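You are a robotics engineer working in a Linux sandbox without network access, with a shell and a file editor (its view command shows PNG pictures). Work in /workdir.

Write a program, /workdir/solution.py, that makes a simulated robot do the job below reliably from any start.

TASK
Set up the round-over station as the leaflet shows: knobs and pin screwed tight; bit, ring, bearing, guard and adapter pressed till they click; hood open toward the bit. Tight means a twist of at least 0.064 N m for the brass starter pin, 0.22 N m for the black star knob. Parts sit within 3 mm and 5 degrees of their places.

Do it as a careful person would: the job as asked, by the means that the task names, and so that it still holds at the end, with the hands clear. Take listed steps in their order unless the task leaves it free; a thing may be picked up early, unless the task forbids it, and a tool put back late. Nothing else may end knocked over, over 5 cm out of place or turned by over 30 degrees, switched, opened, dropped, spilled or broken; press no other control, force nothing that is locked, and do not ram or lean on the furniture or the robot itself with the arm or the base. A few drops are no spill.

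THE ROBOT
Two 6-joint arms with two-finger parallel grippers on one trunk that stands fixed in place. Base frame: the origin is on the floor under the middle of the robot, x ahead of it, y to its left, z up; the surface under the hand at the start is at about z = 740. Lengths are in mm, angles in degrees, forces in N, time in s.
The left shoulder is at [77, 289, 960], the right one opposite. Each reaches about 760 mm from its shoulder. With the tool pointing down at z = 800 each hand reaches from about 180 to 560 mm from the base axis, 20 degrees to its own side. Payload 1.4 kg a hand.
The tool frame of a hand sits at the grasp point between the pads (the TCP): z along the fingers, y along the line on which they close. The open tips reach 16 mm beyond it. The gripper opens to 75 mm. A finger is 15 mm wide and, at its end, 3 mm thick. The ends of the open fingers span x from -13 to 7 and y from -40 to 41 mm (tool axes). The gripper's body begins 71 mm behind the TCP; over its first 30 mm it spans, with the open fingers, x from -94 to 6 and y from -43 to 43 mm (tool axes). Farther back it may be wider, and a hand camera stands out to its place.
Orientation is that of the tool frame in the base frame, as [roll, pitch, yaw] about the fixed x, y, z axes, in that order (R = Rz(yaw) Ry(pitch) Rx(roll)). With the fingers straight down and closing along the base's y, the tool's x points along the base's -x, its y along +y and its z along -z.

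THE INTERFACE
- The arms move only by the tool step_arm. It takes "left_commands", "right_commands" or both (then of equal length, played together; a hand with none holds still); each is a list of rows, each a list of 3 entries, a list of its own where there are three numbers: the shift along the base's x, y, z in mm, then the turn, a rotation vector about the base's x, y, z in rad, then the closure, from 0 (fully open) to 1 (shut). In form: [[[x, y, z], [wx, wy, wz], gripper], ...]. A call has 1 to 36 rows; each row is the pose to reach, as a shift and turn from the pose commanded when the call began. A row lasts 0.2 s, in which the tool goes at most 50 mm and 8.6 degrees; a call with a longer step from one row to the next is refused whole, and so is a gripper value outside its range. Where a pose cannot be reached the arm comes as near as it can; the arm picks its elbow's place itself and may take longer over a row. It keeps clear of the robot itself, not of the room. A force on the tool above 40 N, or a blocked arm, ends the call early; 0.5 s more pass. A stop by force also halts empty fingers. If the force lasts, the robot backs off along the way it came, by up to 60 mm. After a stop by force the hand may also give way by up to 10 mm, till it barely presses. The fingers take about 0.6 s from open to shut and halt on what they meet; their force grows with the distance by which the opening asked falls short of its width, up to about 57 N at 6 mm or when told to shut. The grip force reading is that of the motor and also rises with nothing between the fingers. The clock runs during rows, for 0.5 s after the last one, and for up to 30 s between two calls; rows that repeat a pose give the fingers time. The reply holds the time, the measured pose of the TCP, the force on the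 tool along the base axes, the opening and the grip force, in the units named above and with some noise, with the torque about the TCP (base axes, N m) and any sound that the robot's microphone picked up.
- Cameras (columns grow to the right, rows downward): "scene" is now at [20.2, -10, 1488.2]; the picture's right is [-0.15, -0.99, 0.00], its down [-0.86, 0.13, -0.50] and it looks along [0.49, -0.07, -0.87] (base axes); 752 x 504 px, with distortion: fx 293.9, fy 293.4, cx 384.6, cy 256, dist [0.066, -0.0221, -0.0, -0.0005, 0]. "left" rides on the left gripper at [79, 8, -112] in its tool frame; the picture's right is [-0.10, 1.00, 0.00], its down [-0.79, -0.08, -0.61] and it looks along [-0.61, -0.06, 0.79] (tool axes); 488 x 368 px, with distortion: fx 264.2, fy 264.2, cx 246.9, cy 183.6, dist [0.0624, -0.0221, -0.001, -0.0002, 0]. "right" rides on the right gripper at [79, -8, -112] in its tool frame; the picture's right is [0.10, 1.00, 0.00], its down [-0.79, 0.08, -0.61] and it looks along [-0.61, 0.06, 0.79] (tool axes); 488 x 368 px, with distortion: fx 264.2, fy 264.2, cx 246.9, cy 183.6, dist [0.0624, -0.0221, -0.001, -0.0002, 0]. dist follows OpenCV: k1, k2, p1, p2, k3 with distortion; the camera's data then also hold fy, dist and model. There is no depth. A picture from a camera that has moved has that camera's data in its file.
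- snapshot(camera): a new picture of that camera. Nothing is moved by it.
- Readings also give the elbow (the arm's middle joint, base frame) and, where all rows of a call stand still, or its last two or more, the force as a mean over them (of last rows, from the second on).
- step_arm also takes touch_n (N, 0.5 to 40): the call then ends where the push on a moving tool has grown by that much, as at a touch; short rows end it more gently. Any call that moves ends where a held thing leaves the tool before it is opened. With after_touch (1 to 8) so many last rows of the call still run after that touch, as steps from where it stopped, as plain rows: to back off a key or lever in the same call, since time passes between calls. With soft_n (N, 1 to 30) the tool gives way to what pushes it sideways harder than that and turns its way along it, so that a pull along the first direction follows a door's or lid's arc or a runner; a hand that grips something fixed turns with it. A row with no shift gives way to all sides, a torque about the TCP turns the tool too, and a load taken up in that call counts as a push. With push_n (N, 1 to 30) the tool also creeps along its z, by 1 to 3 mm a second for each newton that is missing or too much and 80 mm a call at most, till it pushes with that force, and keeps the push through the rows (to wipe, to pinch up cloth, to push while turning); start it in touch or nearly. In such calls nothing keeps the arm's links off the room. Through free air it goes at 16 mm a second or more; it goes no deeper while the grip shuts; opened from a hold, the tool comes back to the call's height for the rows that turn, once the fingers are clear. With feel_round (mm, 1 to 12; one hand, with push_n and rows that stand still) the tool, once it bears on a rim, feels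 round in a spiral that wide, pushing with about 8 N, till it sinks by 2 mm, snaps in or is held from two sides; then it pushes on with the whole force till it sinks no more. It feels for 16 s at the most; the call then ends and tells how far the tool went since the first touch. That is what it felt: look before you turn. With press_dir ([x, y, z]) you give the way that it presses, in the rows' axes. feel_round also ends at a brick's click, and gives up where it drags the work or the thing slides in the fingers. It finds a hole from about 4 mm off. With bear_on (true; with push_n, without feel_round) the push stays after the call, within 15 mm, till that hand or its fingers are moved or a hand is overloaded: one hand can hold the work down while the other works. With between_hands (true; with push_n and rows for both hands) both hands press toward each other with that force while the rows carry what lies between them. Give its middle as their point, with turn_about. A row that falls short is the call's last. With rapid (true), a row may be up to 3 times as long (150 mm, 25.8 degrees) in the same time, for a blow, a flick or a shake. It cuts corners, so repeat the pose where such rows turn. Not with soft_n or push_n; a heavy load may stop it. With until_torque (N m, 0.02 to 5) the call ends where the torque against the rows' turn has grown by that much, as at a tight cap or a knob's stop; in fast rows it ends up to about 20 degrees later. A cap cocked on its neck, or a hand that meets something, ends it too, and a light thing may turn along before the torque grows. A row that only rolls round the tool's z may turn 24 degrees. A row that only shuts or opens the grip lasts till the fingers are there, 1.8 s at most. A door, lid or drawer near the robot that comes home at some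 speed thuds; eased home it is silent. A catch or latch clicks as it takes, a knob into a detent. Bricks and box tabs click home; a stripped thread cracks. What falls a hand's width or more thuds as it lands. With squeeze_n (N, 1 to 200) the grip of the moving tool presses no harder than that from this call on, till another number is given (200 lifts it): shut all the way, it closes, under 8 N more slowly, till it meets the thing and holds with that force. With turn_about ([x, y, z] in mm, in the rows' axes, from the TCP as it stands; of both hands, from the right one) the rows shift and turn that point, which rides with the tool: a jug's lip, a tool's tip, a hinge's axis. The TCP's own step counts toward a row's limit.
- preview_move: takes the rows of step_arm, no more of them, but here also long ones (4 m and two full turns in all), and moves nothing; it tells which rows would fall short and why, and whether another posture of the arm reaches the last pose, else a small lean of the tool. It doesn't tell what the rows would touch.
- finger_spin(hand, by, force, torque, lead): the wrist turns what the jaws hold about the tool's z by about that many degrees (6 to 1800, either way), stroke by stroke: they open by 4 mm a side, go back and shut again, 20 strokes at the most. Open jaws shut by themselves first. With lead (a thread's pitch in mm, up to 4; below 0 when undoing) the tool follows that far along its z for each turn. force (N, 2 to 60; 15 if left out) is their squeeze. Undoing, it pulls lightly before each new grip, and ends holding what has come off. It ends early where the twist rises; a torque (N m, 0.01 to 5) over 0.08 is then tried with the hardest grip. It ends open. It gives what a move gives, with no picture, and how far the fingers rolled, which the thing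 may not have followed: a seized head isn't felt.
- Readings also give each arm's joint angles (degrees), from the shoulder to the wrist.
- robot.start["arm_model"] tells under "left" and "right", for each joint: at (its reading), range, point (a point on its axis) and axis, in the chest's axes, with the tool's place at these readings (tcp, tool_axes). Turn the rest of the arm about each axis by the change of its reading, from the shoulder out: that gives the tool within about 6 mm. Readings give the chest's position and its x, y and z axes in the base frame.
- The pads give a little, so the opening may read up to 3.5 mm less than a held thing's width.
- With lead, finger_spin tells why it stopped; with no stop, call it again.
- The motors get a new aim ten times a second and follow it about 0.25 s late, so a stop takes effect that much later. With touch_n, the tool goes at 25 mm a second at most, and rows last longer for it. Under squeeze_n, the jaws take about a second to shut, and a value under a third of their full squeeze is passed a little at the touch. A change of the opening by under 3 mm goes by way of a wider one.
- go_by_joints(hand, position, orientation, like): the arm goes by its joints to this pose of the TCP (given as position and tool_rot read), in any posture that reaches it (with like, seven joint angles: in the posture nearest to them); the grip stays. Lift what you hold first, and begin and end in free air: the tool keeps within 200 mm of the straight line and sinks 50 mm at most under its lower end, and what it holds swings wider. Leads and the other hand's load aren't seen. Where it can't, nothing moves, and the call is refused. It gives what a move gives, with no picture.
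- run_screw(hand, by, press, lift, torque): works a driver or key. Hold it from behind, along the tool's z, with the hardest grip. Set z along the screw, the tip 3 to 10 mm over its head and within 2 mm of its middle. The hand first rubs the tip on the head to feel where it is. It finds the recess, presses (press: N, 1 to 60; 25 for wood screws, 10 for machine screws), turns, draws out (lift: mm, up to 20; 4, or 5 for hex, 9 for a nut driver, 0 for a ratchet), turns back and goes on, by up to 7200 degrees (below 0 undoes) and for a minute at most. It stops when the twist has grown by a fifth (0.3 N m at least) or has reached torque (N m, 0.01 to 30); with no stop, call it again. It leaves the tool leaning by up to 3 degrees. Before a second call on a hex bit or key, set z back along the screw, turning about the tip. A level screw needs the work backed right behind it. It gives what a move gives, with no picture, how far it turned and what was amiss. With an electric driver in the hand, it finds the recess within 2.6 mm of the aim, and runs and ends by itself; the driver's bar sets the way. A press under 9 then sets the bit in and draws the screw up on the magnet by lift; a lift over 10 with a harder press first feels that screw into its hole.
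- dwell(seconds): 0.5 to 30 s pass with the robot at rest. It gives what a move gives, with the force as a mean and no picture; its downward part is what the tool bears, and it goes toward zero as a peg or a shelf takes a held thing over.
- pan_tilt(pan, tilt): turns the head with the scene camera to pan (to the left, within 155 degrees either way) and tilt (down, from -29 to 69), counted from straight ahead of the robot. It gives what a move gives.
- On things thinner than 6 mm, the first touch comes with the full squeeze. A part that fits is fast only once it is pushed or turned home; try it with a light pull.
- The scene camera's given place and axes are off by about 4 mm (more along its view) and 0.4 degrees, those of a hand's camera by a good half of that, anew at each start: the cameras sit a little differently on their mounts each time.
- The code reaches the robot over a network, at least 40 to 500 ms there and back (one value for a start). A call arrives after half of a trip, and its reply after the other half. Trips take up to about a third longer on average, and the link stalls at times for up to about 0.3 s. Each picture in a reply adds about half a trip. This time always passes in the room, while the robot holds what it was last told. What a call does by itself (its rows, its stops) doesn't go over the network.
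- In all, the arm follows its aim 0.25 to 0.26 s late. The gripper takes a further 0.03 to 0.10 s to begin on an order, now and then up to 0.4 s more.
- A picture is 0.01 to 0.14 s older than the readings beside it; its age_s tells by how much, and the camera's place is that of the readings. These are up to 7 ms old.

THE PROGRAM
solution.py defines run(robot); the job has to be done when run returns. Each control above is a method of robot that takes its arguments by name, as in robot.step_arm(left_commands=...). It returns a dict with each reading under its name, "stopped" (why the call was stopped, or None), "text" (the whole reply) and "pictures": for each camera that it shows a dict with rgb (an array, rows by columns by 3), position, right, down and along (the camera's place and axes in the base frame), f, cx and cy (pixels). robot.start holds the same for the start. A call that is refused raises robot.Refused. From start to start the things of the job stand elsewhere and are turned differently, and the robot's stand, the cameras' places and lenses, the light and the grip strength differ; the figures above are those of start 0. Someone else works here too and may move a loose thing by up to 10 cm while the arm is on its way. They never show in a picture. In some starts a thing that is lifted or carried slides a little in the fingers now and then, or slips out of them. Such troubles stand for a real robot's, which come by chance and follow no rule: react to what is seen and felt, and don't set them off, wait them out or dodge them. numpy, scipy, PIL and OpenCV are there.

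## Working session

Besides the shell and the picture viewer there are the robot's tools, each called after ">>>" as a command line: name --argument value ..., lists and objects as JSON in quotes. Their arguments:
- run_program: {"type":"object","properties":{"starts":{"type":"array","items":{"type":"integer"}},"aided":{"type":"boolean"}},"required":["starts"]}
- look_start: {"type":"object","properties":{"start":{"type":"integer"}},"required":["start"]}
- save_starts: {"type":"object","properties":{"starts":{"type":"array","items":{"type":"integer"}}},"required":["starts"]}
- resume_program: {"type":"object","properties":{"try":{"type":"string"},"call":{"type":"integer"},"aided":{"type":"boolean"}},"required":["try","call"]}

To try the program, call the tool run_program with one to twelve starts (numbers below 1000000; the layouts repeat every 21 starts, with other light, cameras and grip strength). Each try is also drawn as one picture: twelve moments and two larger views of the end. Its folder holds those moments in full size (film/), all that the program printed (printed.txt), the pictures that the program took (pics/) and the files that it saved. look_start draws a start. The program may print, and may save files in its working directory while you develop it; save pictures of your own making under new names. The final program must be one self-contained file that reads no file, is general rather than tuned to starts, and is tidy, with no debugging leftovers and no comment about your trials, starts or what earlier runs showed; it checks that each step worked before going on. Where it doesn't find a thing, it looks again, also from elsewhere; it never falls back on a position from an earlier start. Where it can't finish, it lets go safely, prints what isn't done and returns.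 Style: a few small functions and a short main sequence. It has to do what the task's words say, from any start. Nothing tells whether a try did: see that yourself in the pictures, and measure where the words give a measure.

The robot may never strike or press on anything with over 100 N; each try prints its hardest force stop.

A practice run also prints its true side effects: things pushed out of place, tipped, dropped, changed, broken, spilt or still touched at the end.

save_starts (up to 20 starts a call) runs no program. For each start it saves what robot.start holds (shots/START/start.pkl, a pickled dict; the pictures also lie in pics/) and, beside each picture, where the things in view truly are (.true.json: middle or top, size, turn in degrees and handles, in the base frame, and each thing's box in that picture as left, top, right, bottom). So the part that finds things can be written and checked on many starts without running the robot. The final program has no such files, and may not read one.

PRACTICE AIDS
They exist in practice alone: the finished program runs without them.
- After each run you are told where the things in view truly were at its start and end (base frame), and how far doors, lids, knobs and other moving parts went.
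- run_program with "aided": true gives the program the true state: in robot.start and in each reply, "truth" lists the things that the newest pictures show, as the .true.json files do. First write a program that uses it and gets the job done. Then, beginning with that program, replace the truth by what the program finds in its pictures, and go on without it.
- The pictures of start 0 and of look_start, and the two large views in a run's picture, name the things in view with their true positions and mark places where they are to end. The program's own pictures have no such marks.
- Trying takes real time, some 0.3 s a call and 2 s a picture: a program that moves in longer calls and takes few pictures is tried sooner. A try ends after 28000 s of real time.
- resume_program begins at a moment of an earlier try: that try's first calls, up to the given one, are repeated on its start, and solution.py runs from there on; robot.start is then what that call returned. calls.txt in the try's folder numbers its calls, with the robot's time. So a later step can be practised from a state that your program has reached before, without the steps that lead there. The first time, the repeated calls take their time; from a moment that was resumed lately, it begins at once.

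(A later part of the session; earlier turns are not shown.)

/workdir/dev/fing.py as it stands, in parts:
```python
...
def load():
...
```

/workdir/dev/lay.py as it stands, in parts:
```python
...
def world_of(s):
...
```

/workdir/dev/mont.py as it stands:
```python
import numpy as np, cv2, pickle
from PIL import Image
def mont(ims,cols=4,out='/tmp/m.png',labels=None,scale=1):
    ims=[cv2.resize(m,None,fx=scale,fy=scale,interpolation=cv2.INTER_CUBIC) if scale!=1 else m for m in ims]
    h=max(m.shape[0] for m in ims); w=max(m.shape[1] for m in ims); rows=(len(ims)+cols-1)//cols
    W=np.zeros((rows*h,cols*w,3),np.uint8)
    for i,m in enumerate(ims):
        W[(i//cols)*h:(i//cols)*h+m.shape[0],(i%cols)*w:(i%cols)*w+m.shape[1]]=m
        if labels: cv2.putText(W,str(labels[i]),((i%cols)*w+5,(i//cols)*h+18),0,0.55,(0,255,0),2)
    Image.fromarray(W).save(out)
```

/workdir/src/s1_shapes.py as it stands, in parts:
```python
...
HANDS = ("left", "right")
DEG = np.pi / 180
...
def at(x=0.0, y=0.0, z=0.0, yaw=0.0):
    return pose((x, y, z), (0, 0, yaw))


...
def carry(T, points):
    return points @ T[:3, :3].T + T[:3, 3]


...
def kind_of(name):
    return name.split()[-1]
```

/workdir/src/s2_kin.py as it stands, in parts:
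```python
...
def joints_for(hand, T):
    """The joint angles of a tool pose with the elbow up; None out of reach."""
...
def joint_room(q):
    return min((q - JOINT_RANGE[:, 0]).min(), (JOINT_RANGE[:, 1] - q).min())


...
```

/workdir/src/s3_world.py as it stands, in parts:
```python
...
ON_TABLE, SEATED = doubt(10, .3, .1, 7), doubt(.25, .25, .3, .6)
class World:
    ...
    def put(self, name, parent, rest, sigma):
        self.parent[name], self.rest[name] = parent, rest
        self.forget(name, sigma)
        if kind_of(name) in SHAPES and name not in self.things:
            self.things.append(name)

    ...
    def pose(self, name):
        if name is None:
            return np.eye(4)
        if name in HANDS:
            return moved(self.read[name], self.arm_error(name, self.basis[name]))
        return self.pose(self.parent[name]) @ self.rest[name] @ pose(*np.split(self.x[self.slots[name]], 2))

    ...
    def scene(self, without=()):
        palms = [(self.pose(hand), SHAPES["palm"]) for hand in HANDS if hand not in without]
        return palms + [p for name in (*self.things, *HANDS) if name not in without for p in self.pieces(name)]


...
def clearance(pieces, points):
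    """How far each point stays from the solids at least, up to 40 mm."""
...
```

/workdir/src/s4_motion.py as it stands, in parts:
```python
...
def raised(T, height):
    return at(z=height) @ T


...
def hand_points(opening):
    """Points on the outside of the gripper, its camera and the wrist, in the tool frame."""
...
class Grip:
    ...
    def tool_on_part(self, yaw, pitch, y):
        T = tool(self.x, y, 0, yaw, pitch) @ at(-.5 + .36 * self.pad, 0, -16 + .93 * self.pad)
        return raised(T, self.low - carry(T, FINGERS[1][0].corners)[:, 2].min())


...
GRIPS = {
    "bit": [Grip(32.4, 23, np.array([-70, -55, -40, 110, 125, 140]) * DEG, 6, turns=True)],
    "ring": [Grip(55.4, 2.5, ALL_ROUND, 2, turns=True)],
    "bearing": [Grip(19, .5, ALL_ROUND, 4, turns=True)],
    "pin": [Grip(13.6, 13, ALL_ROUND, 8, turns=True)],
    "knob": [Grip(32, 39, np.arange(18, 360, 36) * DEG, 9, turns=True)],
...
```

```bash
cd /workdir; cat src/s4_motion.py; cat dev/e5.py; cat dev/debug.py dev/build.py dev/ov.py
```

```text
# ---------------------------------------------------------------- looking and moving

def tool(x, y, z, yaw=0.0, pitch=0.0):
    """A tool pose; with pitch, the wrist leans back toward the hand's camera."""
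    return at(x, y, z, yaw) @ pose(turn=(0, -pitch, 0)) @ DOWN


def raised(T, height):
    return at(z=height) @ T


def between(A, B, share):
    return moved(A, step_between(A, B) * share)


@lru_cache
def hand_points(opening):
    """Points on the outside of the gripper, its camera and the wrist, in the tool frame."""
    points = []
    for side in (-1, 1):
        for solid in FINGERS[side]:
            for share in np.linspace(0, 1, 4, endpoint=False):
                front, back, inner, rear = solid.corners[:4] * (1 - share) + solid.corners[4:] * share
                points += [p + (0, side * opening / 2, 0) for p in (back, inner, *np.linspace(front, rear, 4))]
    half = max(45, opening / 2 + 28)
    points += product(np.linspace(-94, 10, 5), np.linspace(-half, half, 5), (-71, -101))
    points += product((55, 80, 105), (-30, 0, 30), (-88, -112, -140))
    points += [(x - 44, y, z) for x, y in disc(36)[::10] for z in (-130, -170, -210)]
    return np.array(points)


def thing_points(name):
    return np.vstack([solid.edges[::2, :3] for solid in SHAPES[kind_of(name)]])


def within_reach(hand, T):
    """That pose, or the nearest one toward the arm's foot that the arm reaches."""
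    inward = unit(np.array([60, 300 * side_of(hand), T[2, 3]]) - T[:3, 3])
    for back in range(0, 160, 8):
        if joints_for(hand, at(*inward * back) @ T) is not None:
            return at(*inward * back) @ T
    raise Trouble("a place is out of reach")


class Cell:
    """The robot, with what it knows of the room."""

    def __init__(self, robot):
        self.robot, self.world = robot, World()
        self.take(robot.start)
        self.aim, self.closure = dict(self.world.read), dict.fromkeys(HANDS, 0.0)
        for hand in HANDS:
            mount = inv(self.world.read[hand]) @ camera_pose(robot.start["pictures"][hand])
            self.world.put(hand + " camera", hand, mount, doubt(1.3, 2.6, .2, .2))

    def take(self, reply):
        self.reply, self.joints = reply, {}
        for hand in HANDS:
            turn = Rotation.from_euler("xyz", reply[hand + "_tool_rot"], degrees=True).as_rotvec()
            self.joints[hand] = np.delete(reply[hand + "_joint angles"], 2) * DEG
            self.world.note_arm(hand, pose(reply[hand + "_position"], turn), self.joints[hand])
            self.world.opening[hand] = reply[hand + "_opening"]

    def held(self, hand):
        return [name for name in self.world.things if self.world.parent[name] == hand]

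    def force(self, hand):
        return np.array(self.reply.get(hand + "_mean force", self.reply[hand + "_wrist_force"]))

    def snapshot(self, camera):
        data, world = self.robot.snapshot(camera=camera)["pictures"][camera], self.world
        if camera in HANDS:
            world.note_arm(camera, camera_pose(data) @ inv(world.rest[camera + " camera"]), self.joints[camera])
        elif "scene camera" not in world.rest:
            world.put("scene camera", None, camera_pose(data), doubt(3, 6, .4, .4))
        self.picture = Picture(data, camera)
        return self.picture

    def look(self, hand, *wanted):
        """Fit the plate, these things and what the hand holds to a new picture; returns how well each shows."""
        picture, world, shares = self.snapshot(hand), self.world, {}
        if not self.held(hand) and world.opening[hand] > 30:
            fit(world, picture, [hand])
        for name in ("plate", *wanted, *self.held(hand)):
            while world.parent[name] in world.things:
                name = world.parent[name]
            if name not in shares:
                shares.update(fit(world, picture, world.family(name)))
        return shares

    def send(self, hand, poses, hold=1, **options):
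        """Run the hand through these commanded poses. Returns why it stopped early, if it did."""
        poses = list(poses) + [poses[-1]] * hold
        for first in range(0, len(poses), 36):
            part = poses[first:first + 36]
            steps = [step_between(self.aim[hand], T) for T in part]
            rows = [[step[:3].tolist(), step[3:].tolist(), self.closure[hand]] for step in steps]
            self.take(self.robot.step_arm(**{hand + "_commands": rows}, **options))
            stop = self.reply["stopped"] or ("out of reach" if "out of reach" in self.reply["text"] else None)
            self.aim[hand] = self.world.read[hand] if stop or "push_n" in options else part[-1]
            if stop:
                return stop
        return None

    def shift(self, hand, step, pace=6, hold=1, **options):
        """Move by a step from the commanded pose, at so many mm a row."""
        step = np.pad(np.array(step, float), (0, 6 - len(step)))
        n = int(max(norm(step[:3]) / pace, norm(step[3:]) / (.4 * DEG * pace))) + 1
        return self.send(hand, [moved(self.aim[hand], step * (i + 1) / n) for i in range(n)], hold, **options)

    def jaws(self, hand, opening, **options):
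        self.closure[hand] = float(np.clip(1 - opening / 75, 0, 1))
        return self.send(hand, [self.aim[hand]], 2, **options)

    def reading_for(self, hand, T):
        """What the hand's pose reads when it truly is at T."""
        q = joints_for(hand, within_reach(hand, T))
        return moved(T, -self.world.arm_error(hand, error_basis(hand, q)))

    def route(self, hand, goal, height):
        """Commanded poses: up to that height, across by the joints, and down to the goal."""
        ends = [self.aim[hand], self.reading_for(hand, goal)]
        tops = [within_reach(hand, raised(T, max(0, height - T[2, 3]))) for T in ends]
        a, b = (joints_for(hand, T) for T in tops)
        across = []
        for share in np.linspace(0, 1, int(abs(b - a).max() / (2 * DEG)) + 2):
            T = chain(hand, a + (b - a) * share)[0]
            across.append(raised(T, max(0, between(*tops, share)[2, 3] - T[2, 3])))
        return np.array([between(ends[0], tops[0], share) for share in np.linspace(0, 1, 8)] + across
                        + [between(tops[1], ends[1], share) for share in np.linspace(0, 1, 8)])

    def travel(self, hand, goal, pace=26):
        """Go to a pose through free air, as low as the things on the way allow."""
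        world, held = self.world, self.held(hand)
        if norm(step_between(self.aim[hand], world.read[hand]) * [1, 1, 1, 100, 100, 100]) > 6:
            self.aim[hand] = world.read[hand]
        points = np.vstack([hand_points(round(max(world.opening[hand], 75 * (1 - self.closure[hand]))))[::2]]
                           + [carry(inv(world.pose(hand)) @ world.pose(name), thing_points(name)) for name in held])
        obstacles, error = world.scene([hand, *held]), world.pose(hand) @ inv(world.read[hand])
        for height in np.arange(min(goal[2, 3], self.aim[hand][2, 3]), 1030, 14):
            path = self.route(hand, goal, height)
            gaps = clearance(obstacles, np.vstack([carry(error @ T, points) for T in path])).reshape(len(path), -1).min(1)
            ends = [np.maximum(0, norm(path[:, :2, 3] - T[:2, 3], axis=1) - 10) / 3 for T in (path[0], path[-1])]
            if (gaps > np.minimum(16, np.minimum(gaps[0] + ends[0], gaps[-1] + ends[1]) - 3)).all():
                break
        lengths = [max(norm(step[:3]), norm(step[3:]) / DEG * 4.5) for step in map(step_between, path, path[1:])]
        along = np.r_[0, np.cumsum(lengths)] + np.arange(len(path)) * 1e-6
        time = np.linspace(0, 1, int(1.4 * along[-1] / pace) + 3)[1:]
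        marks = np.interp(along[-1] * (time - .4 * np.sin(2 * np.pi * time) / (2 * np.pi)), along, range(len(path)))
        stop = self.send(hand, [between(path[int(m)], path[min(int(m) + 1, len(path) - 1)], m % 1) for m in marks], 4)
        if stop:
            raise Trouble(f"the {hand} hand stopped on its way: {stop}")

    def park(self, hand):
        self.travel(hand, tool(250, 440 * side_of(hand), 1000))

    def miss(self, name, goal):
        return step_between(self.world.pose(name), goal)

    def correct(self, hand, name, goal, gain=1.0, pace=4):
        """Move the hand by what its tool, or the part in it, is off a goal."""
        now = self.world.pose(name)
        change = moved(now, self.miss(name, goal) * gain) @ inv(now)
        return self.shift(hand, step_between(self.world.pose(hand), change @ self.world.pose(hand)), pace, 2)


# ---------------------------------------------------------------- choosing a grip

class Grip:
    """Where the fingers take a part, in its frame: their width, and how low their tips go."""

    def __init__(self, width, low, yaws, pad=7, x=0, ys=(0,), turns=False):
        self.width, self.low, self.yaws, self.pad, self.x, self.ys = width, low, yaws, pad, x, ys
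        self.turns = turns

    def tool_on_part(self, yaw, pitch, y):
        T = tool(self.x, y, 0, yaw, pitch) @ at(-.5 + .36 * self.pad, 0, -16 + .93 * self.pad)
        return raised(T, self.low - carry(T, FINGERS[1][0].corners)[:, 2].min())


ALL_ROUND = np.arange(-180, 180, 12) * DEG
SQUARE = np.array([0, 180]) * DEG
GRIPS = {
    "bit": [Grip(32.4, 23, np.array([-70, -55, -40, 110, 125, 140]) * DEG, 6, turns=True)],
    "ring": [Grip(55.4, 2.5, ALL_ROUND, 2, turns=True)],
    "bearing": [Grip(19, .5, ALL_ROUND, 4, turns=True)],
    "pin": [Grip(13.6, 13, ALL_ROUND, 8, turns=True)],
    "knob": [Grip(32, 39, np.arange(18, 360, 36) * DEG, 9, turns=True)],
    "adapter": [Grip(34.4, 28, ALL_ROUND, 9, turns=True)],
    "hood": [Grip(31.6, 38, ALL_ROUND, 8)],
    "fence": [Grip(18, 29, SQUARE + 90 * DEG, 11, -50.8, (0, -15, 15, -30, 30))],
    "featherboard": [Grip(22.2, 12, SQUARE, 8), Grip(16.2, 12, SQUARE + 90 * DEG, 8)],
    "guard": [Grip(50, 4, SQUARE, 7), Grip(17.1, 6, SQUARE + 90 * DEG, 6)],
}
PITCHES = np.arange(-20, 51, 5) * DEG


def strain(hand, T, lifts, obstacles, opening):
    """How awkward a tool pose is, with the lifts over it: infinite if out of reach or in collision."""
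    joints = [joints_for(hand, raised(T, lift)) for lift in lifts]
    if any(q is None for q in joints):
        return np.inf
    gap = clearance(obstacles, carry(T, hand_points(opening))).min()
    room = min(joint_room(q) for q in joints) / DEG
    return np.inf if gap < -.5 else 6 / (gap + 1.5) + 12 / (room + 2) + .3 * abs(joints[0][4] - np.pi / 2)


def plan_move(world, hand, name, goal):
    """The easiest way for one hand to take a part and set it at a goal: cost, grip, tool on part, part's pose."""
    start, obstacles, best = world.pose(name), world.scene([name, *HANDS]), (np.inf,)
    for grip in GRIPS[kind_of(name)]:
        wide, loose = round(min(75, grip.width + 16)), round(grip.width + 8)
        for pitch, y in product(PITCHES, grip.ys):
            base = abs(pitch - 8 * DEG) / (12 * DEG) + abs(y) / 30
            if base > best[0]:
                continue
            holds = [grip.tool_on_part(yaw, pitch, y) for yaw in grip.yaws]
            takes = np.array([strain(hand, start @ hold, (0, 45), obstacles, wide) for hold in holds])
            options = [(i, goal) for i in np.flatnonzero(np.isfinite(takes))]
            if grip.turns and options:
                options = [(takes.argmin(), goal @ at(yaw=yaw)) for yaw in ALL_ROUND]
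            for i, end in options:
                cost = base + takes[i] + strain(hand, end @ holds[i], (0, 45), obstacles, loose)
                if cost < best[0]:
                    best = (cost, grip, holds[i], end)
    return best


def degrees(a, b, gap): return np.arange(a, b + .1, gap) * DEG
WHERE = {"plate": ((330, 600, -250, 150), degrees(-20, 20, 5), 39.8), "leaflet": ((560, 850, -400, 200), degrees(-21, 21, 3), 0),
         "holder": ((300, 650, 0, 460), degrees(-45, 45, 5), 0), "fence": ((280, 700, -580, -150), degrees(50, 130, 4), 0),
         "adapter": ((220, 720, -520, 100), [0], 0), "hood": ((200, 680, -520, 100), degrees(-45, 45, 15), 0)}
def survey(cell):
    for hand in HANDS: cell.park(hand)
    cell.take(cell.robot.pan_tilt(pan=0, tilt=60))
    picture = cell.snapshot("scene")
    for name, where in WHERE.items():
        cell.world.put(name, None, at(), ON_TABLE)
        if name == "holder":
            for part, T in ON_HOLDER.items(): cell.world.put(part, name, T, SEATED)
        search(cell.world, picture, name, *where)
def steer(cell, hand, name, goal, within=.7, tries=4, tag=''):
    for i in range(tries):
        m = cell.miss(name, goal())
        if norm(m * [1, 1, .6, 30, 30, 30]) < within: break
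        cell.correct(hand, name, goal(), pace=4 if norm(m[:3]) < 12 else 8)
        say('  steer', tag, ms(m), '>', ms(cell.miss(name, goal())), fs(cell.force(hand)))
def seen(shares, *names): return ' '.join('%s %s' % (n, 'None' if shares.get(n) is None else '%.2f' % shares[n]) for n in names)
def take(cell, hand, name, goal):
    w = cell.world
    cost, grip, hold, end = plan_move(w, hand, name, w.pose('plate') @ goal); end = inv(w.pose('plate')) @ end
    say(name, 'plan', hand, '%.1f' % cost, ps(w.pose(name) @ hold @ DOWN), ps(w.pose('plate') @ end @ hold @ DOWN))
    cell.closure[hand] = 1 - min(75, grip.width + 16) / 75
    cell.travel(hand, raised(w.pose(name) @ hold, 45)); s = cell.look(hand, name); say(seen(s, name, 'holder', 'plate'), ps(w.pose(name)), truth_of(cell, kind_of(name)))
    steer(cell, hand, hand, lambda: raised(w.pose(name) @ hold, 14), 2, 2); s = cell.look(hand, name); say(seen(s, name, 'holder'))
    steer(cell, hand, hand, lambda: w.pose(name) @ hold, 1)
    cell.jaws(hand, 0); say('shut', w.opening[hand], cell.reply[hand + '_finger_force'], fs(cell.force(hand)))
    w.loosen(name, doubt(.7, .3, 1.5, 5)); s = cell.look(hand, name); say(seen(s, name, 'holder'), ms(cell.miss(hand, w.pose(name) @ hold)))
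    before = inv(w.pose(hand)) @ w.pose(name)
    w.attach(name, hand, doubt(.6, .6, 1.5, 2))
    cell.shift(hand, (0, 0, 35), 5, 2); s = cell.look(hand, 'holder'); say('lifted', w.opening[hand], seen(s, name, 'holder'), ms(step_between(w.pose(hand) @ before, w.pose(name))), ps(w.pose(name)), truth_of(cell, kind_of(name)))
    return end
def approach(cell, hand, name, end, entry):
    w = cell.world; G = lambda h: lambda: w.pose('plate') @ raised(end, entry + h)
    cell.travel(hand, G(25)() @ inv(w.pose(name)) @ w.pose(hand), 20)
    for h in (25, 10, 4):
        if h < 25: steer(cell, hand, name, G(h), 1, 2)
        s = cell.look(hand); say(h, seen(s, name, 'plate'), ms(cell.miss(name, G(h)())), ps(inv(w.pose('plate')) @ w.pose(name)), truth_of(cell, kind_of(name)))
    steer(cell, hand, name, G(1.5), .5, 4)
def lower(cell, hand, name, end, n, most=25, d=2):
    w = cell.world
    for i in range(n):
        cell.shift(hand, (0, 0, -d), 1.1, 2); say('  down', ms(step_between(w.pose('plate') @ end, w.pose(name))), fs(cell.force(hand)))
        if cell.force(hand)[2] > most: break
def let_go(cell, hand, name, end):
    w = cell.world
    for i in range(4):
        if cell.force(hand)[2] < 3: break
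        cell.shift(hand, (0, 0, cell.force(hand)[2] / 2.5), 2, 2)
    s = cell.look(hand); say('before release', seen(s, name, 'plate'), ps(inv(w.pose('plate')) @ w.pose(name)), fs(cell.force(hand)))
    w.attach(name, 'plate', doubt(1, 2, 2, 4))
    cell.jaws(hand, w.opening[hand] + 9); cell.shift(hand, (0, 0, 30), 6, 2)
    s = cell.look(hand); say('released', seen(s, name, 'plate'), ps(inv(w.pose('plate')) @ w.pose(name)), truth_of(cell, kind_of(name)))
def run(robot):
    cell = Cell(robot); survey(cell); checkpoint(cell, 'survey'); w = cell.world
    end = take(cell, 'left', 'bit', at(0, 0, -22)); approach(cell, 'left', 'bit', end, 10.6); checkpoint(cell, 'over')
    lower(cell, 'left', 'bit', end, 18); let_go(cell, 'left', 'bit', end); checkpoint(cell, 'bit')
    end = take(cell, 'left', 'ring', at(0, 0, -1.5)); approach(cell, 'left', 'ring', end, 1.5); checkpoint(cell, 'over')
    lower(cell, 'left', 'ring', end, 6, 10); let_go(cell, 'left', 'ring', end); checkpoint(cell, 'ring')


# ======== development harness
import pickle, time, zlib, base64, traceback
np.set_printoptions(precision=1, suppress=True, linewidth=200)
LOG = []; NCALL = [0]
def ps(T): return '(%.1f %.1f %.1f y%.1f t%.1f)' % (*T[:3, 3], yaw_of(T) / DEG, tilt_of(T) / DEG)
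def ms(m): return '[%.1f %.1f %.1f|%.1f %.1f %.1f]' % (*m[:3], *m[3:] / DEG)
def fs(f): return '[%.0f %.0f %.0f]' % tuple(f)
def say(*a): print('#%d' % NCALL[0], *a, flush=True)
class Recorder:
    def __init__(s, robot): s.robot = robot; s.start = robot.start; s.Refused = robot.Refused; s.truth = {}
    def __getattr__(s, name):
        def call(**kw):
            r = getattr(s.robot, name)(**kw); NCALL[0] += 1
            LOG.append(dict(n=NCALL[0], call=name, kw=kw, reply=r))
            for t in (r.get('truth') or []): s.truth[t['name'] + str(t['centre'][1] > 0 if 0 else '')] = t
            if name not in ('snapshot', 'preview_move'):
                odd = [l for l in r['text'].split('\n') if l.split(':')[0] not in r and 'joints allow' not in l]
                if odd: say('   ', name, ' / '.join(odd)[:330])
            return r
        return call
_look = Cell.look
def _logged_look(self, hand, *wanted):
    t = time.process_time(); shares = _look(self, hand, *wanted); w = self.world
    LOG[-1].update(world=dict(x=w.x.copy(), slots=dict(w.slots), rest=dict(w.rest), parent=dict(w.parent), read=dict(w.read), basis=dict(w.basis), opening=dict(w.opening), things=list(w.things)), shares=shares, cpu=time.process_time() - t)
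    return shares
Cell.look = _logged_look
STATES = {}
def checkpoint(cell, tag):
    STATES[NCALL[0]] = (tag, zlib.compress(pickle.dumps((vars(cell.world), {k: v for k, v in vars(cell).items() if k not in ('robot', 'world', 'picture', 'reply')})))); say('== checkpoint', tag)
def restore(robot):
    cell = Cell.__new__(Cell); cell.robot = robot; cell.world = World(); a, b = pickle.loads(zlib.decompress(base64.b64decode(RESUME[1])))
    vars(cell.world).update(a); vars(cell).update(b); cell.take(robot.robot.dwell(seconds=.5)); NCALL[0] = RESUME[0] + 1
    return cell
def truth_of(cell, word):
    return [(t['centre'], t['yaw'], t['tilt']) for t in (LOG[-1]['reply'].get('truth') or []) if word in t['name']]
_run = run
def run(robot):
    try: _run(Recorder(robot))
    except Exception: traceback.print_exc(); print(traceback.format_exc()[-900:])
    finally: pickle.dump(LOG, open('log.pkl', 'wb')); pickle.dump(STATES, open('states.pkl', 'wb'))
import sys,glob,pickle,base64
# build.py [exp.py|-] [run_dir call]
src=''.join(open(f).read() for f in sorted(glob.glob('/workdir/src/s[0-9]*.py')))
if len(sys.argv)>1 and sys.argv[1]!='final':
    if sys.argv[1]!='-': src+='\n'+open(sys.argv[1]).read()
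    src+=open('/workdir/dev/debug.py').read()
    if len(sys.argv)>2:
        S=pickle.load(open('/workdir/runs/%s/states.pkl'%sys.argv[2],'rb')); n=int(sys.argv[3]); src+='RESUME=(%d,%r,%r)\n'%(n,base64.b64encode(S[n][1]),S[n][0])
    else: src+='RESUME=None\n'
compile(src,'s','exec'); open('/workdir/solution.py','w').write(src.rstrip()+'\n')
# ov.py run n1,n2,.. [cols scale crop] : overlays
from lib import *
L=pickle.load(open('/workdir/runs/%s/log.pkl'%sys.argv[1],'rb')); N={l['n']:l for l in L}
if len(sys.argv)<3:
    for l in L:
        if 'shares' in l: print(l['n'],l['kw']['camera'][0],'%.1fs'%l['cpu'],' '.join('%s:%.2f'%(''.join(x[:3] for x in k.split()),v) for k,v in l['shares'].items() if v is not None))
    sys.exit()
ns=eval('[%s]'%sys.argv[2]); cols=int(sys.argv[3]) if len(sys.argv)>3 else 3; sc=float(sys.argv[4]) if len(sys.argv)>4 else 1.3; crop=eval(sys.argv[5]) if len(sys.argv)>5 else None
ims=[]
for n in ns:
    l=N[abs(n)]; cam=l['kw']['camera']; pic=Picture(l['reply']['pictures'][cam],cam)
    if 'world' in l and n>0: w=World(); vars(w).update(l['world']); im=overlay(w,pic,sc,gamma=.8)
    else: im=cv2.resize((255*(pic.rgb/255)**.8).astype(np.uint8),None,fx=sc,fy=sc,interpolation=cv2.INTER_CUBIC)
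    if crop: im=im[int(crop[0]*sc):int(crop[1]*sc),int(crop[2]*sc):int(crop[3]*sc)]
    ims.append(im[::-1,::-1].copy() if cam!='scene' else im)
mont(ims,cols,labels=ns)
```

```bash
cd /workdir/dev; python3 - <<'E'
import pickle
L=pickle.load(open('/workdir/runs/008_start19/log.pkl','rb'))
for l in L:
    if l['n'] in (45,79): print(l['n'], l['reply']['text']); print([k for k in l['reply']])
import collections
print(collections.Counter(x.split(':')[0] for l in L for x in l['reply']['text'].split('\n')))
E
cat lib.py; ls ../runs/008_start19 ../runs/008_start19/film; python3 ov.py 008_start19 49,52,81,84 2 1.6
```

```text
45 time: 101.8
left_position: [434.5, -24.4, 782.8]
left_tool_rot: [-177.4, 19.8, 143.4]
left_wrist_force: [-4.7, 1.5, 21.1]
left_mean force: [-2.54, 2.17, 20.76]
left_wrist_torque: [0.08, -0.03, -0.07]
left_opening: 30.7
left_finger_force: 54.7
left_joint angles: [40.1, 50.8, 0.0, 77.1, 32.2, 88.6, 3.3]
left_elbow: [228.3, 153.2, 1125.8]
right_position: [251.4, -440.1, 999.9]
right_tool_rot: [-179.8, 0.2, 179.6]
right_wrist_force: [0.4, 0.3, -0.6]
right_mean force: [0.05, 0.13, -0.11]
right_wrist_torque: [0.0, -0.01, -0.02]
right_opening: 75.1
right_finger_force: 0.0
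right_joint angles: [-30.8, 0.2, 0.0, 99.8, 79.7, 90.1, -30.4]
right_elbow: [76.7, -314.7, 1222.8]
left joints allow a turn about the tool's z of: [120.0, -110.0]
chest position: [-0.4, 0.2, 959.9]
chest axes: [[1.0, 0.0, 0.0004], [0.0, 1.0, -0.0001], [-0.0004, 0.0001, 1.0]]
head pan, tilt: [0.0, 60.0]
['stopped', 'text', 'time', 'left_position', 'left_tool_rot', 'left_wrist_force', 'left_mean force', 'left_wrist_torque', 'left_opening', 'left_finger_force', 'left_joint angles', 'left_elbow', 'right_position', 'right_tool_rot', 'right_wrist_force', 'right_mean force', 'right_wrist_torque', 'right_opening', 'right_finger_force', 'right_joint angles', 'right_elbow', "left joints allow a turn about the tool's z of", 'chest position', 'chest axes', 'head pan, tilt', 'truth', 'pictures']
79 time: 168.4
left_position: [435.9, -28.0, 797.2]
left_tool_rot: [-176.9, 10.0, 147.0]
left_wrist_force: [-1.3, 1.9, 8.3]
left_mean force: [-0.2, 0.89, 9.75]
left_wrist_torque: [-0.16, 0.12, -0.03]
left_opening: 55.0
left_finger_force: 55.0
left_joint angles: [39.9, 61.0, 0.0, 53.4, 55.3, 88.1, 6.8]
left_elbow: [253.5, 140.1, 1084.0]
right_position: [250.6, -440.2, 999.9]
right_tool_rot: [-179.8, 0.2, 179.6]
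right_wrist_force: [-0.2, -0.2, 0.1]
right_mean force: [-0.04, 0.15, -0.15]
right_wrist_torque: [0.02, -0.04, 0.0]
right_opening: 75.1
right_finger_force: 0.1
right_joint angles: [-30.9, 0.2, 0.0, 99.9, 79.7, 90.1, -30.5]
right_elbow: [76.7, -314.7, 1222.8]
left joints allow a turn about the tool's z of: [130.0, -110.0]
chest position: [-0.2, 0.1, 959.9]
chest axes: [[1.0, 0.0, 0.0001], [0.0, 1.0, 0.0], [-0.0001, 0.0, 1.0]]
head pan, tilt: [0.0, 60.0]
['stopped', 'text', 'time', 'left_position', 'left_tool_rot', 'left_wrist_force', 'left_mean force', 'left_wrist_torque', 'left_opening', 'left_finger_force', 'left_joint angles', 'left_elbow', 'right_position', 'right_tool_rot', 'right_wrist_force', 'right_mean force', 'right_wrist_torque', 'right_opening', 'right_finger_force', 'right_joint angles', 'right_elbow', "left joints allow a turn about the tool's z of", 'chest position', 'chest axes', 'head pan, tilt', 'truth', 'pictures']
Counter({'time': 65, 'left_position': 65, 'left_tool_rot': 65, 'left_wrist_force': 65, 'left_wrist_torque': 65, 'left_opening': 65, 'left_finger_force': 65, 'left_joint angles': 65, 'left_elbow': 65, 'right_position': 65, 'right_tool_rot': 65, 'right_wrist_force': 65, 'right_wrist_torque': 65, 'right_opening': 65, 'right_finger_force': 65, 'right_joint angles': 65, 'right_elbow': 65, 'chest position': 65, 'chest axes': 65, 'head pan, tilt': 65, 'left_mean force': 64, 'right_mean force': 64, "left joints allow a turn about the tool's z of": 63, 'taken': 19, "right joints allow a turn about the tool's z of": 1, 'heard': 1})
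import os; os.environ['OMP_NUM_THREADS']='1'; os.environ['OPENBLAS_NUM_THREADS']='1'
import sys,pickle,time,glob,json
sys.path.insert(0,'/workdir/dev')
for f in sorted(glob.glob('/workdir/src/s[0-9]*.py')): exec(compile(open(f).read(),f,'exec'))
from mont import mont
np.set_printoptions(precision=1,suppress=True,linewidth=200)
def tool_of(r,h): return pose(r[h+'_position'],Rotation.from_euler('xyz',r[h+'_tool_rot'],degrees=True).as_rotvec())
def q_of(r,h): return np.radians(np.delete(r[h+'_joint angles'],2))
def overlay(world,pic,scale=2,names=None,gamma=1):
    im=cv2.resize(pic.rgb,None,fx=scale,fy=scale,interpolation=cv2.INTER_CUBIC).clip(0,255)
    im=(255*(im/255)**gamma).astype(np.uint8)
    e=Edges(world,pic,names or [n for n in world.things if n!='table']+list(HANDS),world.scene(),9000)
    for p,m in zip(e.pixels,e.normals):
        t=m[::-1]*(1,-1)*0.5; a=((p+t+.5)*scale-.5)*16; b=((p-t+.5)*scale-.5)*16
        cv2.line(im,tuple(a.astype(int)),tuple(b.astype(int)),(0,255,0),1,cv2.LINE_AA,4)
    return im
def ps(T): return '(%.1f %.1f %.1f y%.1f t%.1f)'%(*T[:3,3],yaw_of(T)/DEG,tilt_of(T)/DEG)
../runs/008_start19:
calls.txt
film
film.png
log.pkl
pics
printed.txt
solution.py
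states.pkl

../runs/008_start19/film:
00_0s.png
01_9s.png
02_34s.png
03_56s.png
04_67s.png
05_79s.png
06_90s.png
07_100s.png
08_113s.png
09_143s.png
10_160s.png
11_176s.png
```

View /tmp/m.png

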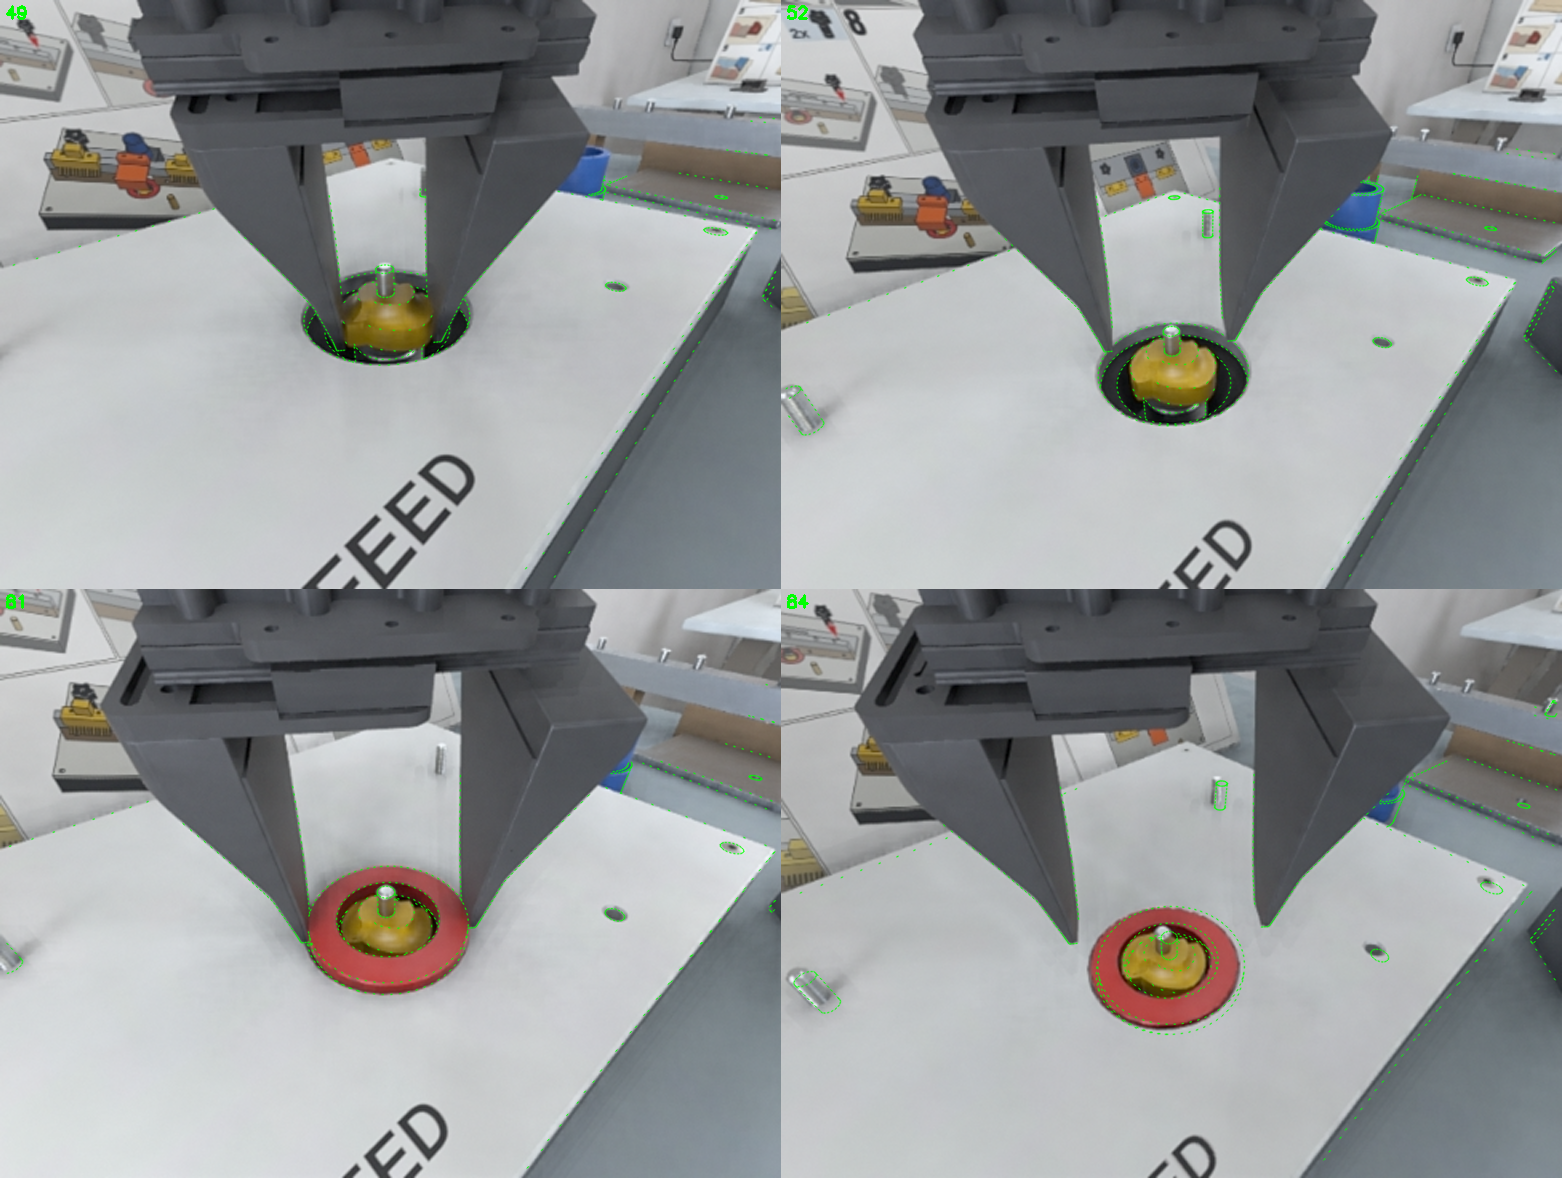

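```bash
cd /workdir/dev; python3 - <<'E'
import pickle
L=pickle.load(open('/workdir/runs/008_start19/log.pkl','rb'))
for l in L:
    if 'heard' in l['reply']['text']: print(l['n'], l['reply'].get('heard'), [x for x in l['reply']['text'].split('\n') if 'heard' in x])
print(L[-1]['reply']['truth'])
E
cat lay.py; cat ../runs/008_start19/printed.txt | tail -5; ls ../shots ../start0 2>/dev/null | head -40; ls /workdir /workdir/runs
```

```text
39 snap ['heard: snap']
[{'name': 'aluminium fence', 'centre': [497.0, -361.0, 769.0], 'size': [280.0, 85.0, 59.0], 'yaw': -7.0, 'tilt': 0, 'foot_top_z': [740.0, 799.0]}, {'name': 'grey dust hood', 'centre': [314.0, -195.0, 767.0], 'size': [59.0, 56.0, 54.0], 'yaw': -54.0, 'tilt': 0, 'foot_top_z': [740.0, 794.0]}, {'name': 'yellow featherboard', 'centre': [526.0, 247.0, 786.0], 'size': [68.0, 27.0, 56.0], 'yaw': -92.0, 'tilt': 0, 'foot_top_z': [758.0, 814.0]}, {'name': 'yellow featherboard', 'centre': [522.0, 166.0, 786.0], 'size': [68.0, 27.0, 56.0], 'yaw': -92.0, 'tilt': 0, 'foot_top_z': [758.0, 814.0]}, {'name': 'yellow round-over bit', 'centre': [440.0, -30.0, 771.0], 'size': [32.0, 32.0, 50.0], 'yaw': -88.0, 'tilt': 0, 'foot_top_z': [746.0, 797.0]}, {'name': 'red insert ring', 'centre': [440.0, -31.0, 778.0], 'size': [56.0, 56.0, 7.0], 'yaw': -126.0, 'tilt': 0, 'foot_top_z': [774.0, 781.0]}, {'name': 'guide bearing', 'centre': [333.0, 167.0, 767.0], 'size': [19.0, 19.0, 8.0], 'yaw': -92.0, 'tilt': 0, 'foot_top_z': [763.0, 771.0]}, {'name': 'brass starter pin', 'centre': [335.0, 215.0, 769.0], 'size': [14.0, 14.0, 38.0], 'yaw': -92.0, 'tilt': 0, 'foot_top_z': [750.0, 788.0]}, {'name': 'orange bit guard', 'centre': [452.0, 170.0, 777.0], 'size': [52.0, 63.0, 38.0], 'yaw': -92.0, 'tilt': 0, 'foot_top_z': [758.0, 796.0]}, {'name': 'blue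 hose adapter', 'centre': [473.0, -251.0, 762.0], 'size': [40.0, 40.0, 45.0], 'yaw': -107.0, 'tilt': 0, 'foot_top_z': [740.0, 785.0]}, {'name': 'black star knob', 'centre': [390.0, 252.0, 786.0], 'size': [34.0, 34.0, 56.0], 'yaw': -92.0, 'tilt': 0, 'foot_top_z': [758.0, 814.0]}, {'name': 'black star knob', 'centre': [387.0, 172.0, 786.0], 'size': [34.0, 34.0, 56.0], 'yaw': -92.0, 'tilt': 0, 'foot_top_z': [758.0, 814.0]}, {'name': 'drilled bit holder', 'centre': [430.0, 210.0, 763.0], 'size': [160.0, 240.0, 46.0], 'yaw': -92.0, 'tilt': 0, 'foot_top_z': [740.0, 786.0]}, {'name': 'leaflet', 'centre': [706.0, -65.0, 873.0], 'size': [420.0, 193.0, 265.0], 'yaw': -90.0, 'tilt': 0, 'foot_top_z': [740.0, 1005.0]}, {'name': 'brown slat', 'centre': [513.0, 407.0, 760.0], 'size': [217.0, 8.0, 28.0], 'yaw': 0.0, 'tilt': 0, 'foot_top_z': [746.0, 774.0]}]
from lib import *
PLATE={s:(440,-28) for s in range(21)}; PLATE.update({s:(440,-128) for s in (1,7,15)}); PLATE.update({s:(490,-78) for s in (2,6,16,17)}); PLATE[12]=(490,22)
def truth(s):
    T={}
    for f in glob.glob('/workdir/shots/%d/pics/*.true.json'%s):
        for t in json.load(open(f))['things']: T[t['name']]=t
    return T
def world_of(s):
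    T=truth(s); w=World(); P=lambda n: at(*T[n]['centre'][:2],740,(T[n]['yaw']+90)*DEG)
    for h in HANDS: w.note_arm(h,tool(250,440*side_of(h),1000),joints_for(h,tool(250,440*side_of(h),1000))); w.opening[h]=75
    w.put('plate',None,at(*PLATE[s],779.8),ON_TABLE); w.put('leaflet',None,at(PLATE[s][0]+240,PLATE[s][1],740),ON_TABLE)
    if 'drilled bit holder' in T: H=P('drilled bit holder')
    else: H=P('red insert ring')@at(-23,-40)
    w.put('holder',None,H,ON_TABLE)
    for n,t in ON_HOLDER.items(): w.put(n,'holder',t,SEATED)
    if 'aluminium fence' in T: w.put('fence',None,P('aluminium fence')@at(17.5),ON_TABLE)
    if 'grey dust hood' in T: w.put('hood',None,P('grey dust hood'),ON_TABLE)
    if 'blue hose adapter' in T: w.put('adapter',None,P('blue hose adapter'),ON_TABLE)
    return w
GOAL={'bit':at(0,0,-25),'ring':at(0,0,-6.4),'bearing':at(0,0,15),'pin':at(-50,-65,0),'fence':at(68,0,0),'left knob':at(68,100,5.7),'right knob':at(68,-100,5.7),'hood':at(54.5,0,0),'adapter':at(54.5,0,35),'left featherboard':at(17.2,92,50),'right featherboard':at(17.2,-92,50),'guard':at(17.2,0,50)}
if __name__=='__main__':
  for s in eval(sys.argv[1]):
    w=world_of(s); out=[]; t=time.time()
    for n,g in GOAL.items():
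        if n not in w.things: out.append(n+' ?'); continue
        G=w.pose('plate')@g; R=[(plan_move(w,h,n,G),h) for h in HANDS]; r,h=min(R,key=lambda r:r[0][0])
        if len(r)==1: out.append(''.join(x[:3] for x in n.split())+' XXX')
        else:
            A,B=w.pose(n)@r[2]@DOWN,r[3]@r[2]@DOWN
            out.append('%s %s p%.0f %.0f>%.0f'%(''.join(x[:3] for x in n.split()),h[0],np.arcsin(A[2,0])/DEG,yaw_of(A)/DEG,yaw_of(B)/DEG))
        w.put(n,'plate',g,SEATED)
    print(s,' | '.join(out),'%.0fs'%(time.time()-t),flush=True)
#78   down [1.0 -0.3 -0.4|-0.1 -0.1 0.0] [-0 1 6]
#79   down [-0.1 -1.0 -1.3|-0.4 -0.0 -0.0] [-0 1 10]
#81 before release ring 0.79 plate 0.87 (0.2 -1.1 -2.0 y-36.1 t0.4) [-3 2 3]
#84 released ring 0.47 plate 0.32 (0.2 -1.1 -2.0 y-36.1 t0.4) [([440.0, -31.0, 778.0], -126.0, 0), ([333.0, 167.0, 767.0], -92.0, 0)]
#84 == checkpoint ring
../shots:
0
1
10
11
12
13
14
15
16
17
18
19
2
3
4
5
6
7
8
9

../start0:
pics
/workdir:
dev
pics
runs
shots
solution.py
src
start0

/workdir/runs:
002_start2
003_start2
004_start19
005_start19
006_start19
006_start3
006_start5
007_start0
007_start1
007_start12
007_start15
007_start2
007_start3
007_start5
007_start7
008_start19
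```

```bash
cd /workdir/dev; sed -i 's/PLATE={s:(440,-28)/PLATE={s:(440,-30)/; s/(440,-128)/(440,-130)/; s/(490,-78)/(490,-80)/; s/(490,22)/(490,20)/' lay.py; cat > /tmp/r.py <<'E'
import sys; sys.path.insert(0,'/workdir/dev')
from lay import *
for s in (0,1,2,12):
  w=world_of(s); P=w.pose('plate')
  for n,g in (('pin',at(-50,-65,0)),('left knob',at(68,100,5.7)),('right knob',at(68,-100,5.7))):
    if n!='pin': w.put('fence','plate',at(68),SEATED)
    obs=w.scene([n,*HANDS]); grip=GRIPS[kind_of(n)][0]
    for h in HANDS:
      out=[]
      for p in (-10,0,10,20,30,40):
        ys=np.arange(-180,180,4); ok=[]
        for y in ys:
            T=P@g@grip.tool_on_part(y*DEG,p*DEG,0); q=joints_for(h,raised(T,6))
            ok.append(q is not None and joint_room(q)>4*DEG and clearance(obs,carry(T,hand_points(round(grip.width+10)))).min()>3)
        ok=np.array(ok); runs=np.split(ys[ok],np.flatnonzero(np.diff(ys[ok])>4)+1)
        out.append('p%d:'%p+','.join('%d..%d'%(r[0],r[-1]) for r in runs if len(r)))
      print(s,n,h,' '.join(out))
E
python3 /tmp/r.py
```

```text
0 pin left p-10:-168..-140,40..68 p0:-164..-132,32..64 p10:-160..60 p20:-144..44 p30:-136..36 p40:-136..36
0 pin right p-10:-88..152 p0:-84..148 p10:-80..144 p20:-76..136 p30:-68..132 p40:-60..124
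0 left knob left p-10:-144..-116,64..92 p0:-140..-108,52..88 p10:-136..80 p20:-116..64 p30:-112..60 p40:-112..56
0 left knob right p-10: p0: p10: p20: p30:0..80 p40:-16..96
0 right knob left p-10: p0: p10: p20: p30: p40:-80..-8
0 right knob right p-10:-96..-56,96..140 p0:-92..-16,60..136 p10:-92..132 p20:-84..128 p30:-76..116 p40:-68..112
1 pin left p-10: p0: p10: p20: p30:-92..-20 p40:-108..-4
1 pin right p-10:-104..140 p0:-100..136 p10:-92..128 p20:-88..124 p30:-80..116 p40:-76..112
1 left knob left p-10: p0: p10: p20:-64..-12 p30:-96..24 p40:-104..32
1 left knob right p-10:-84..-68,132..148 p0:-84..-76,140..144 p10: p20:-44..108 p30:-48..112 p40:-48..112
1 right knob left p-10: p0: p10: p20: p30: p40:
1 right knob right p-10:-108..-48,68..128 p0:-104..124 p10:-104..120 p20:-96..116 p30:-92..112 p40:-84..104
2 pin left p-10: p0: p10: p20: p30:-92..-8 p40:-108..8
2 pin right p-10:-96..140 p0:-92..136 p10:-88..132 p20:-84..128 p30:-80..124 p40:-72..116
2 left knob left p-10: p0: p10: p20: p30:-80..20 p40:-92..32
2 left knob right p-10: p0: p10: p20: p30:4..64 p40:-20..84
2 right knob left p-10: p0: p10: p20: p30: p40:
2 right knob right p-10:-104..-80,108..132 p0:-100..-80,108..128 p10:-72..100 p20:-72..100 p30:-72..96 p40:-68..96
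12 pin left p-10:-160..-132,48..76 p0:-156..-124,36..72 p10:-152..68 p20:-136..52 p30:-132..48 p40:-128..44
12 pin right p-10:-84..-16,84..152 p0:-80..148 p10:-76..144 p20:-72..140 p30:-68..136 p40:-60..128
12 left knob left p-10:-136..-124,84..96 p0:-136..-136,96..96 p10: p20:-88..48 p30:-96..56 p40:-96..56
12 left knob right p-10: p0: p10: p20: p30: p40:
12 right knob left p-10: p0: p10: p20: p30: p40:-68..-4
12 right knob right p-10:-92..-92,136..140 p0: p10: p20:-24..72 p30:-44..92 p40:-48..96
```

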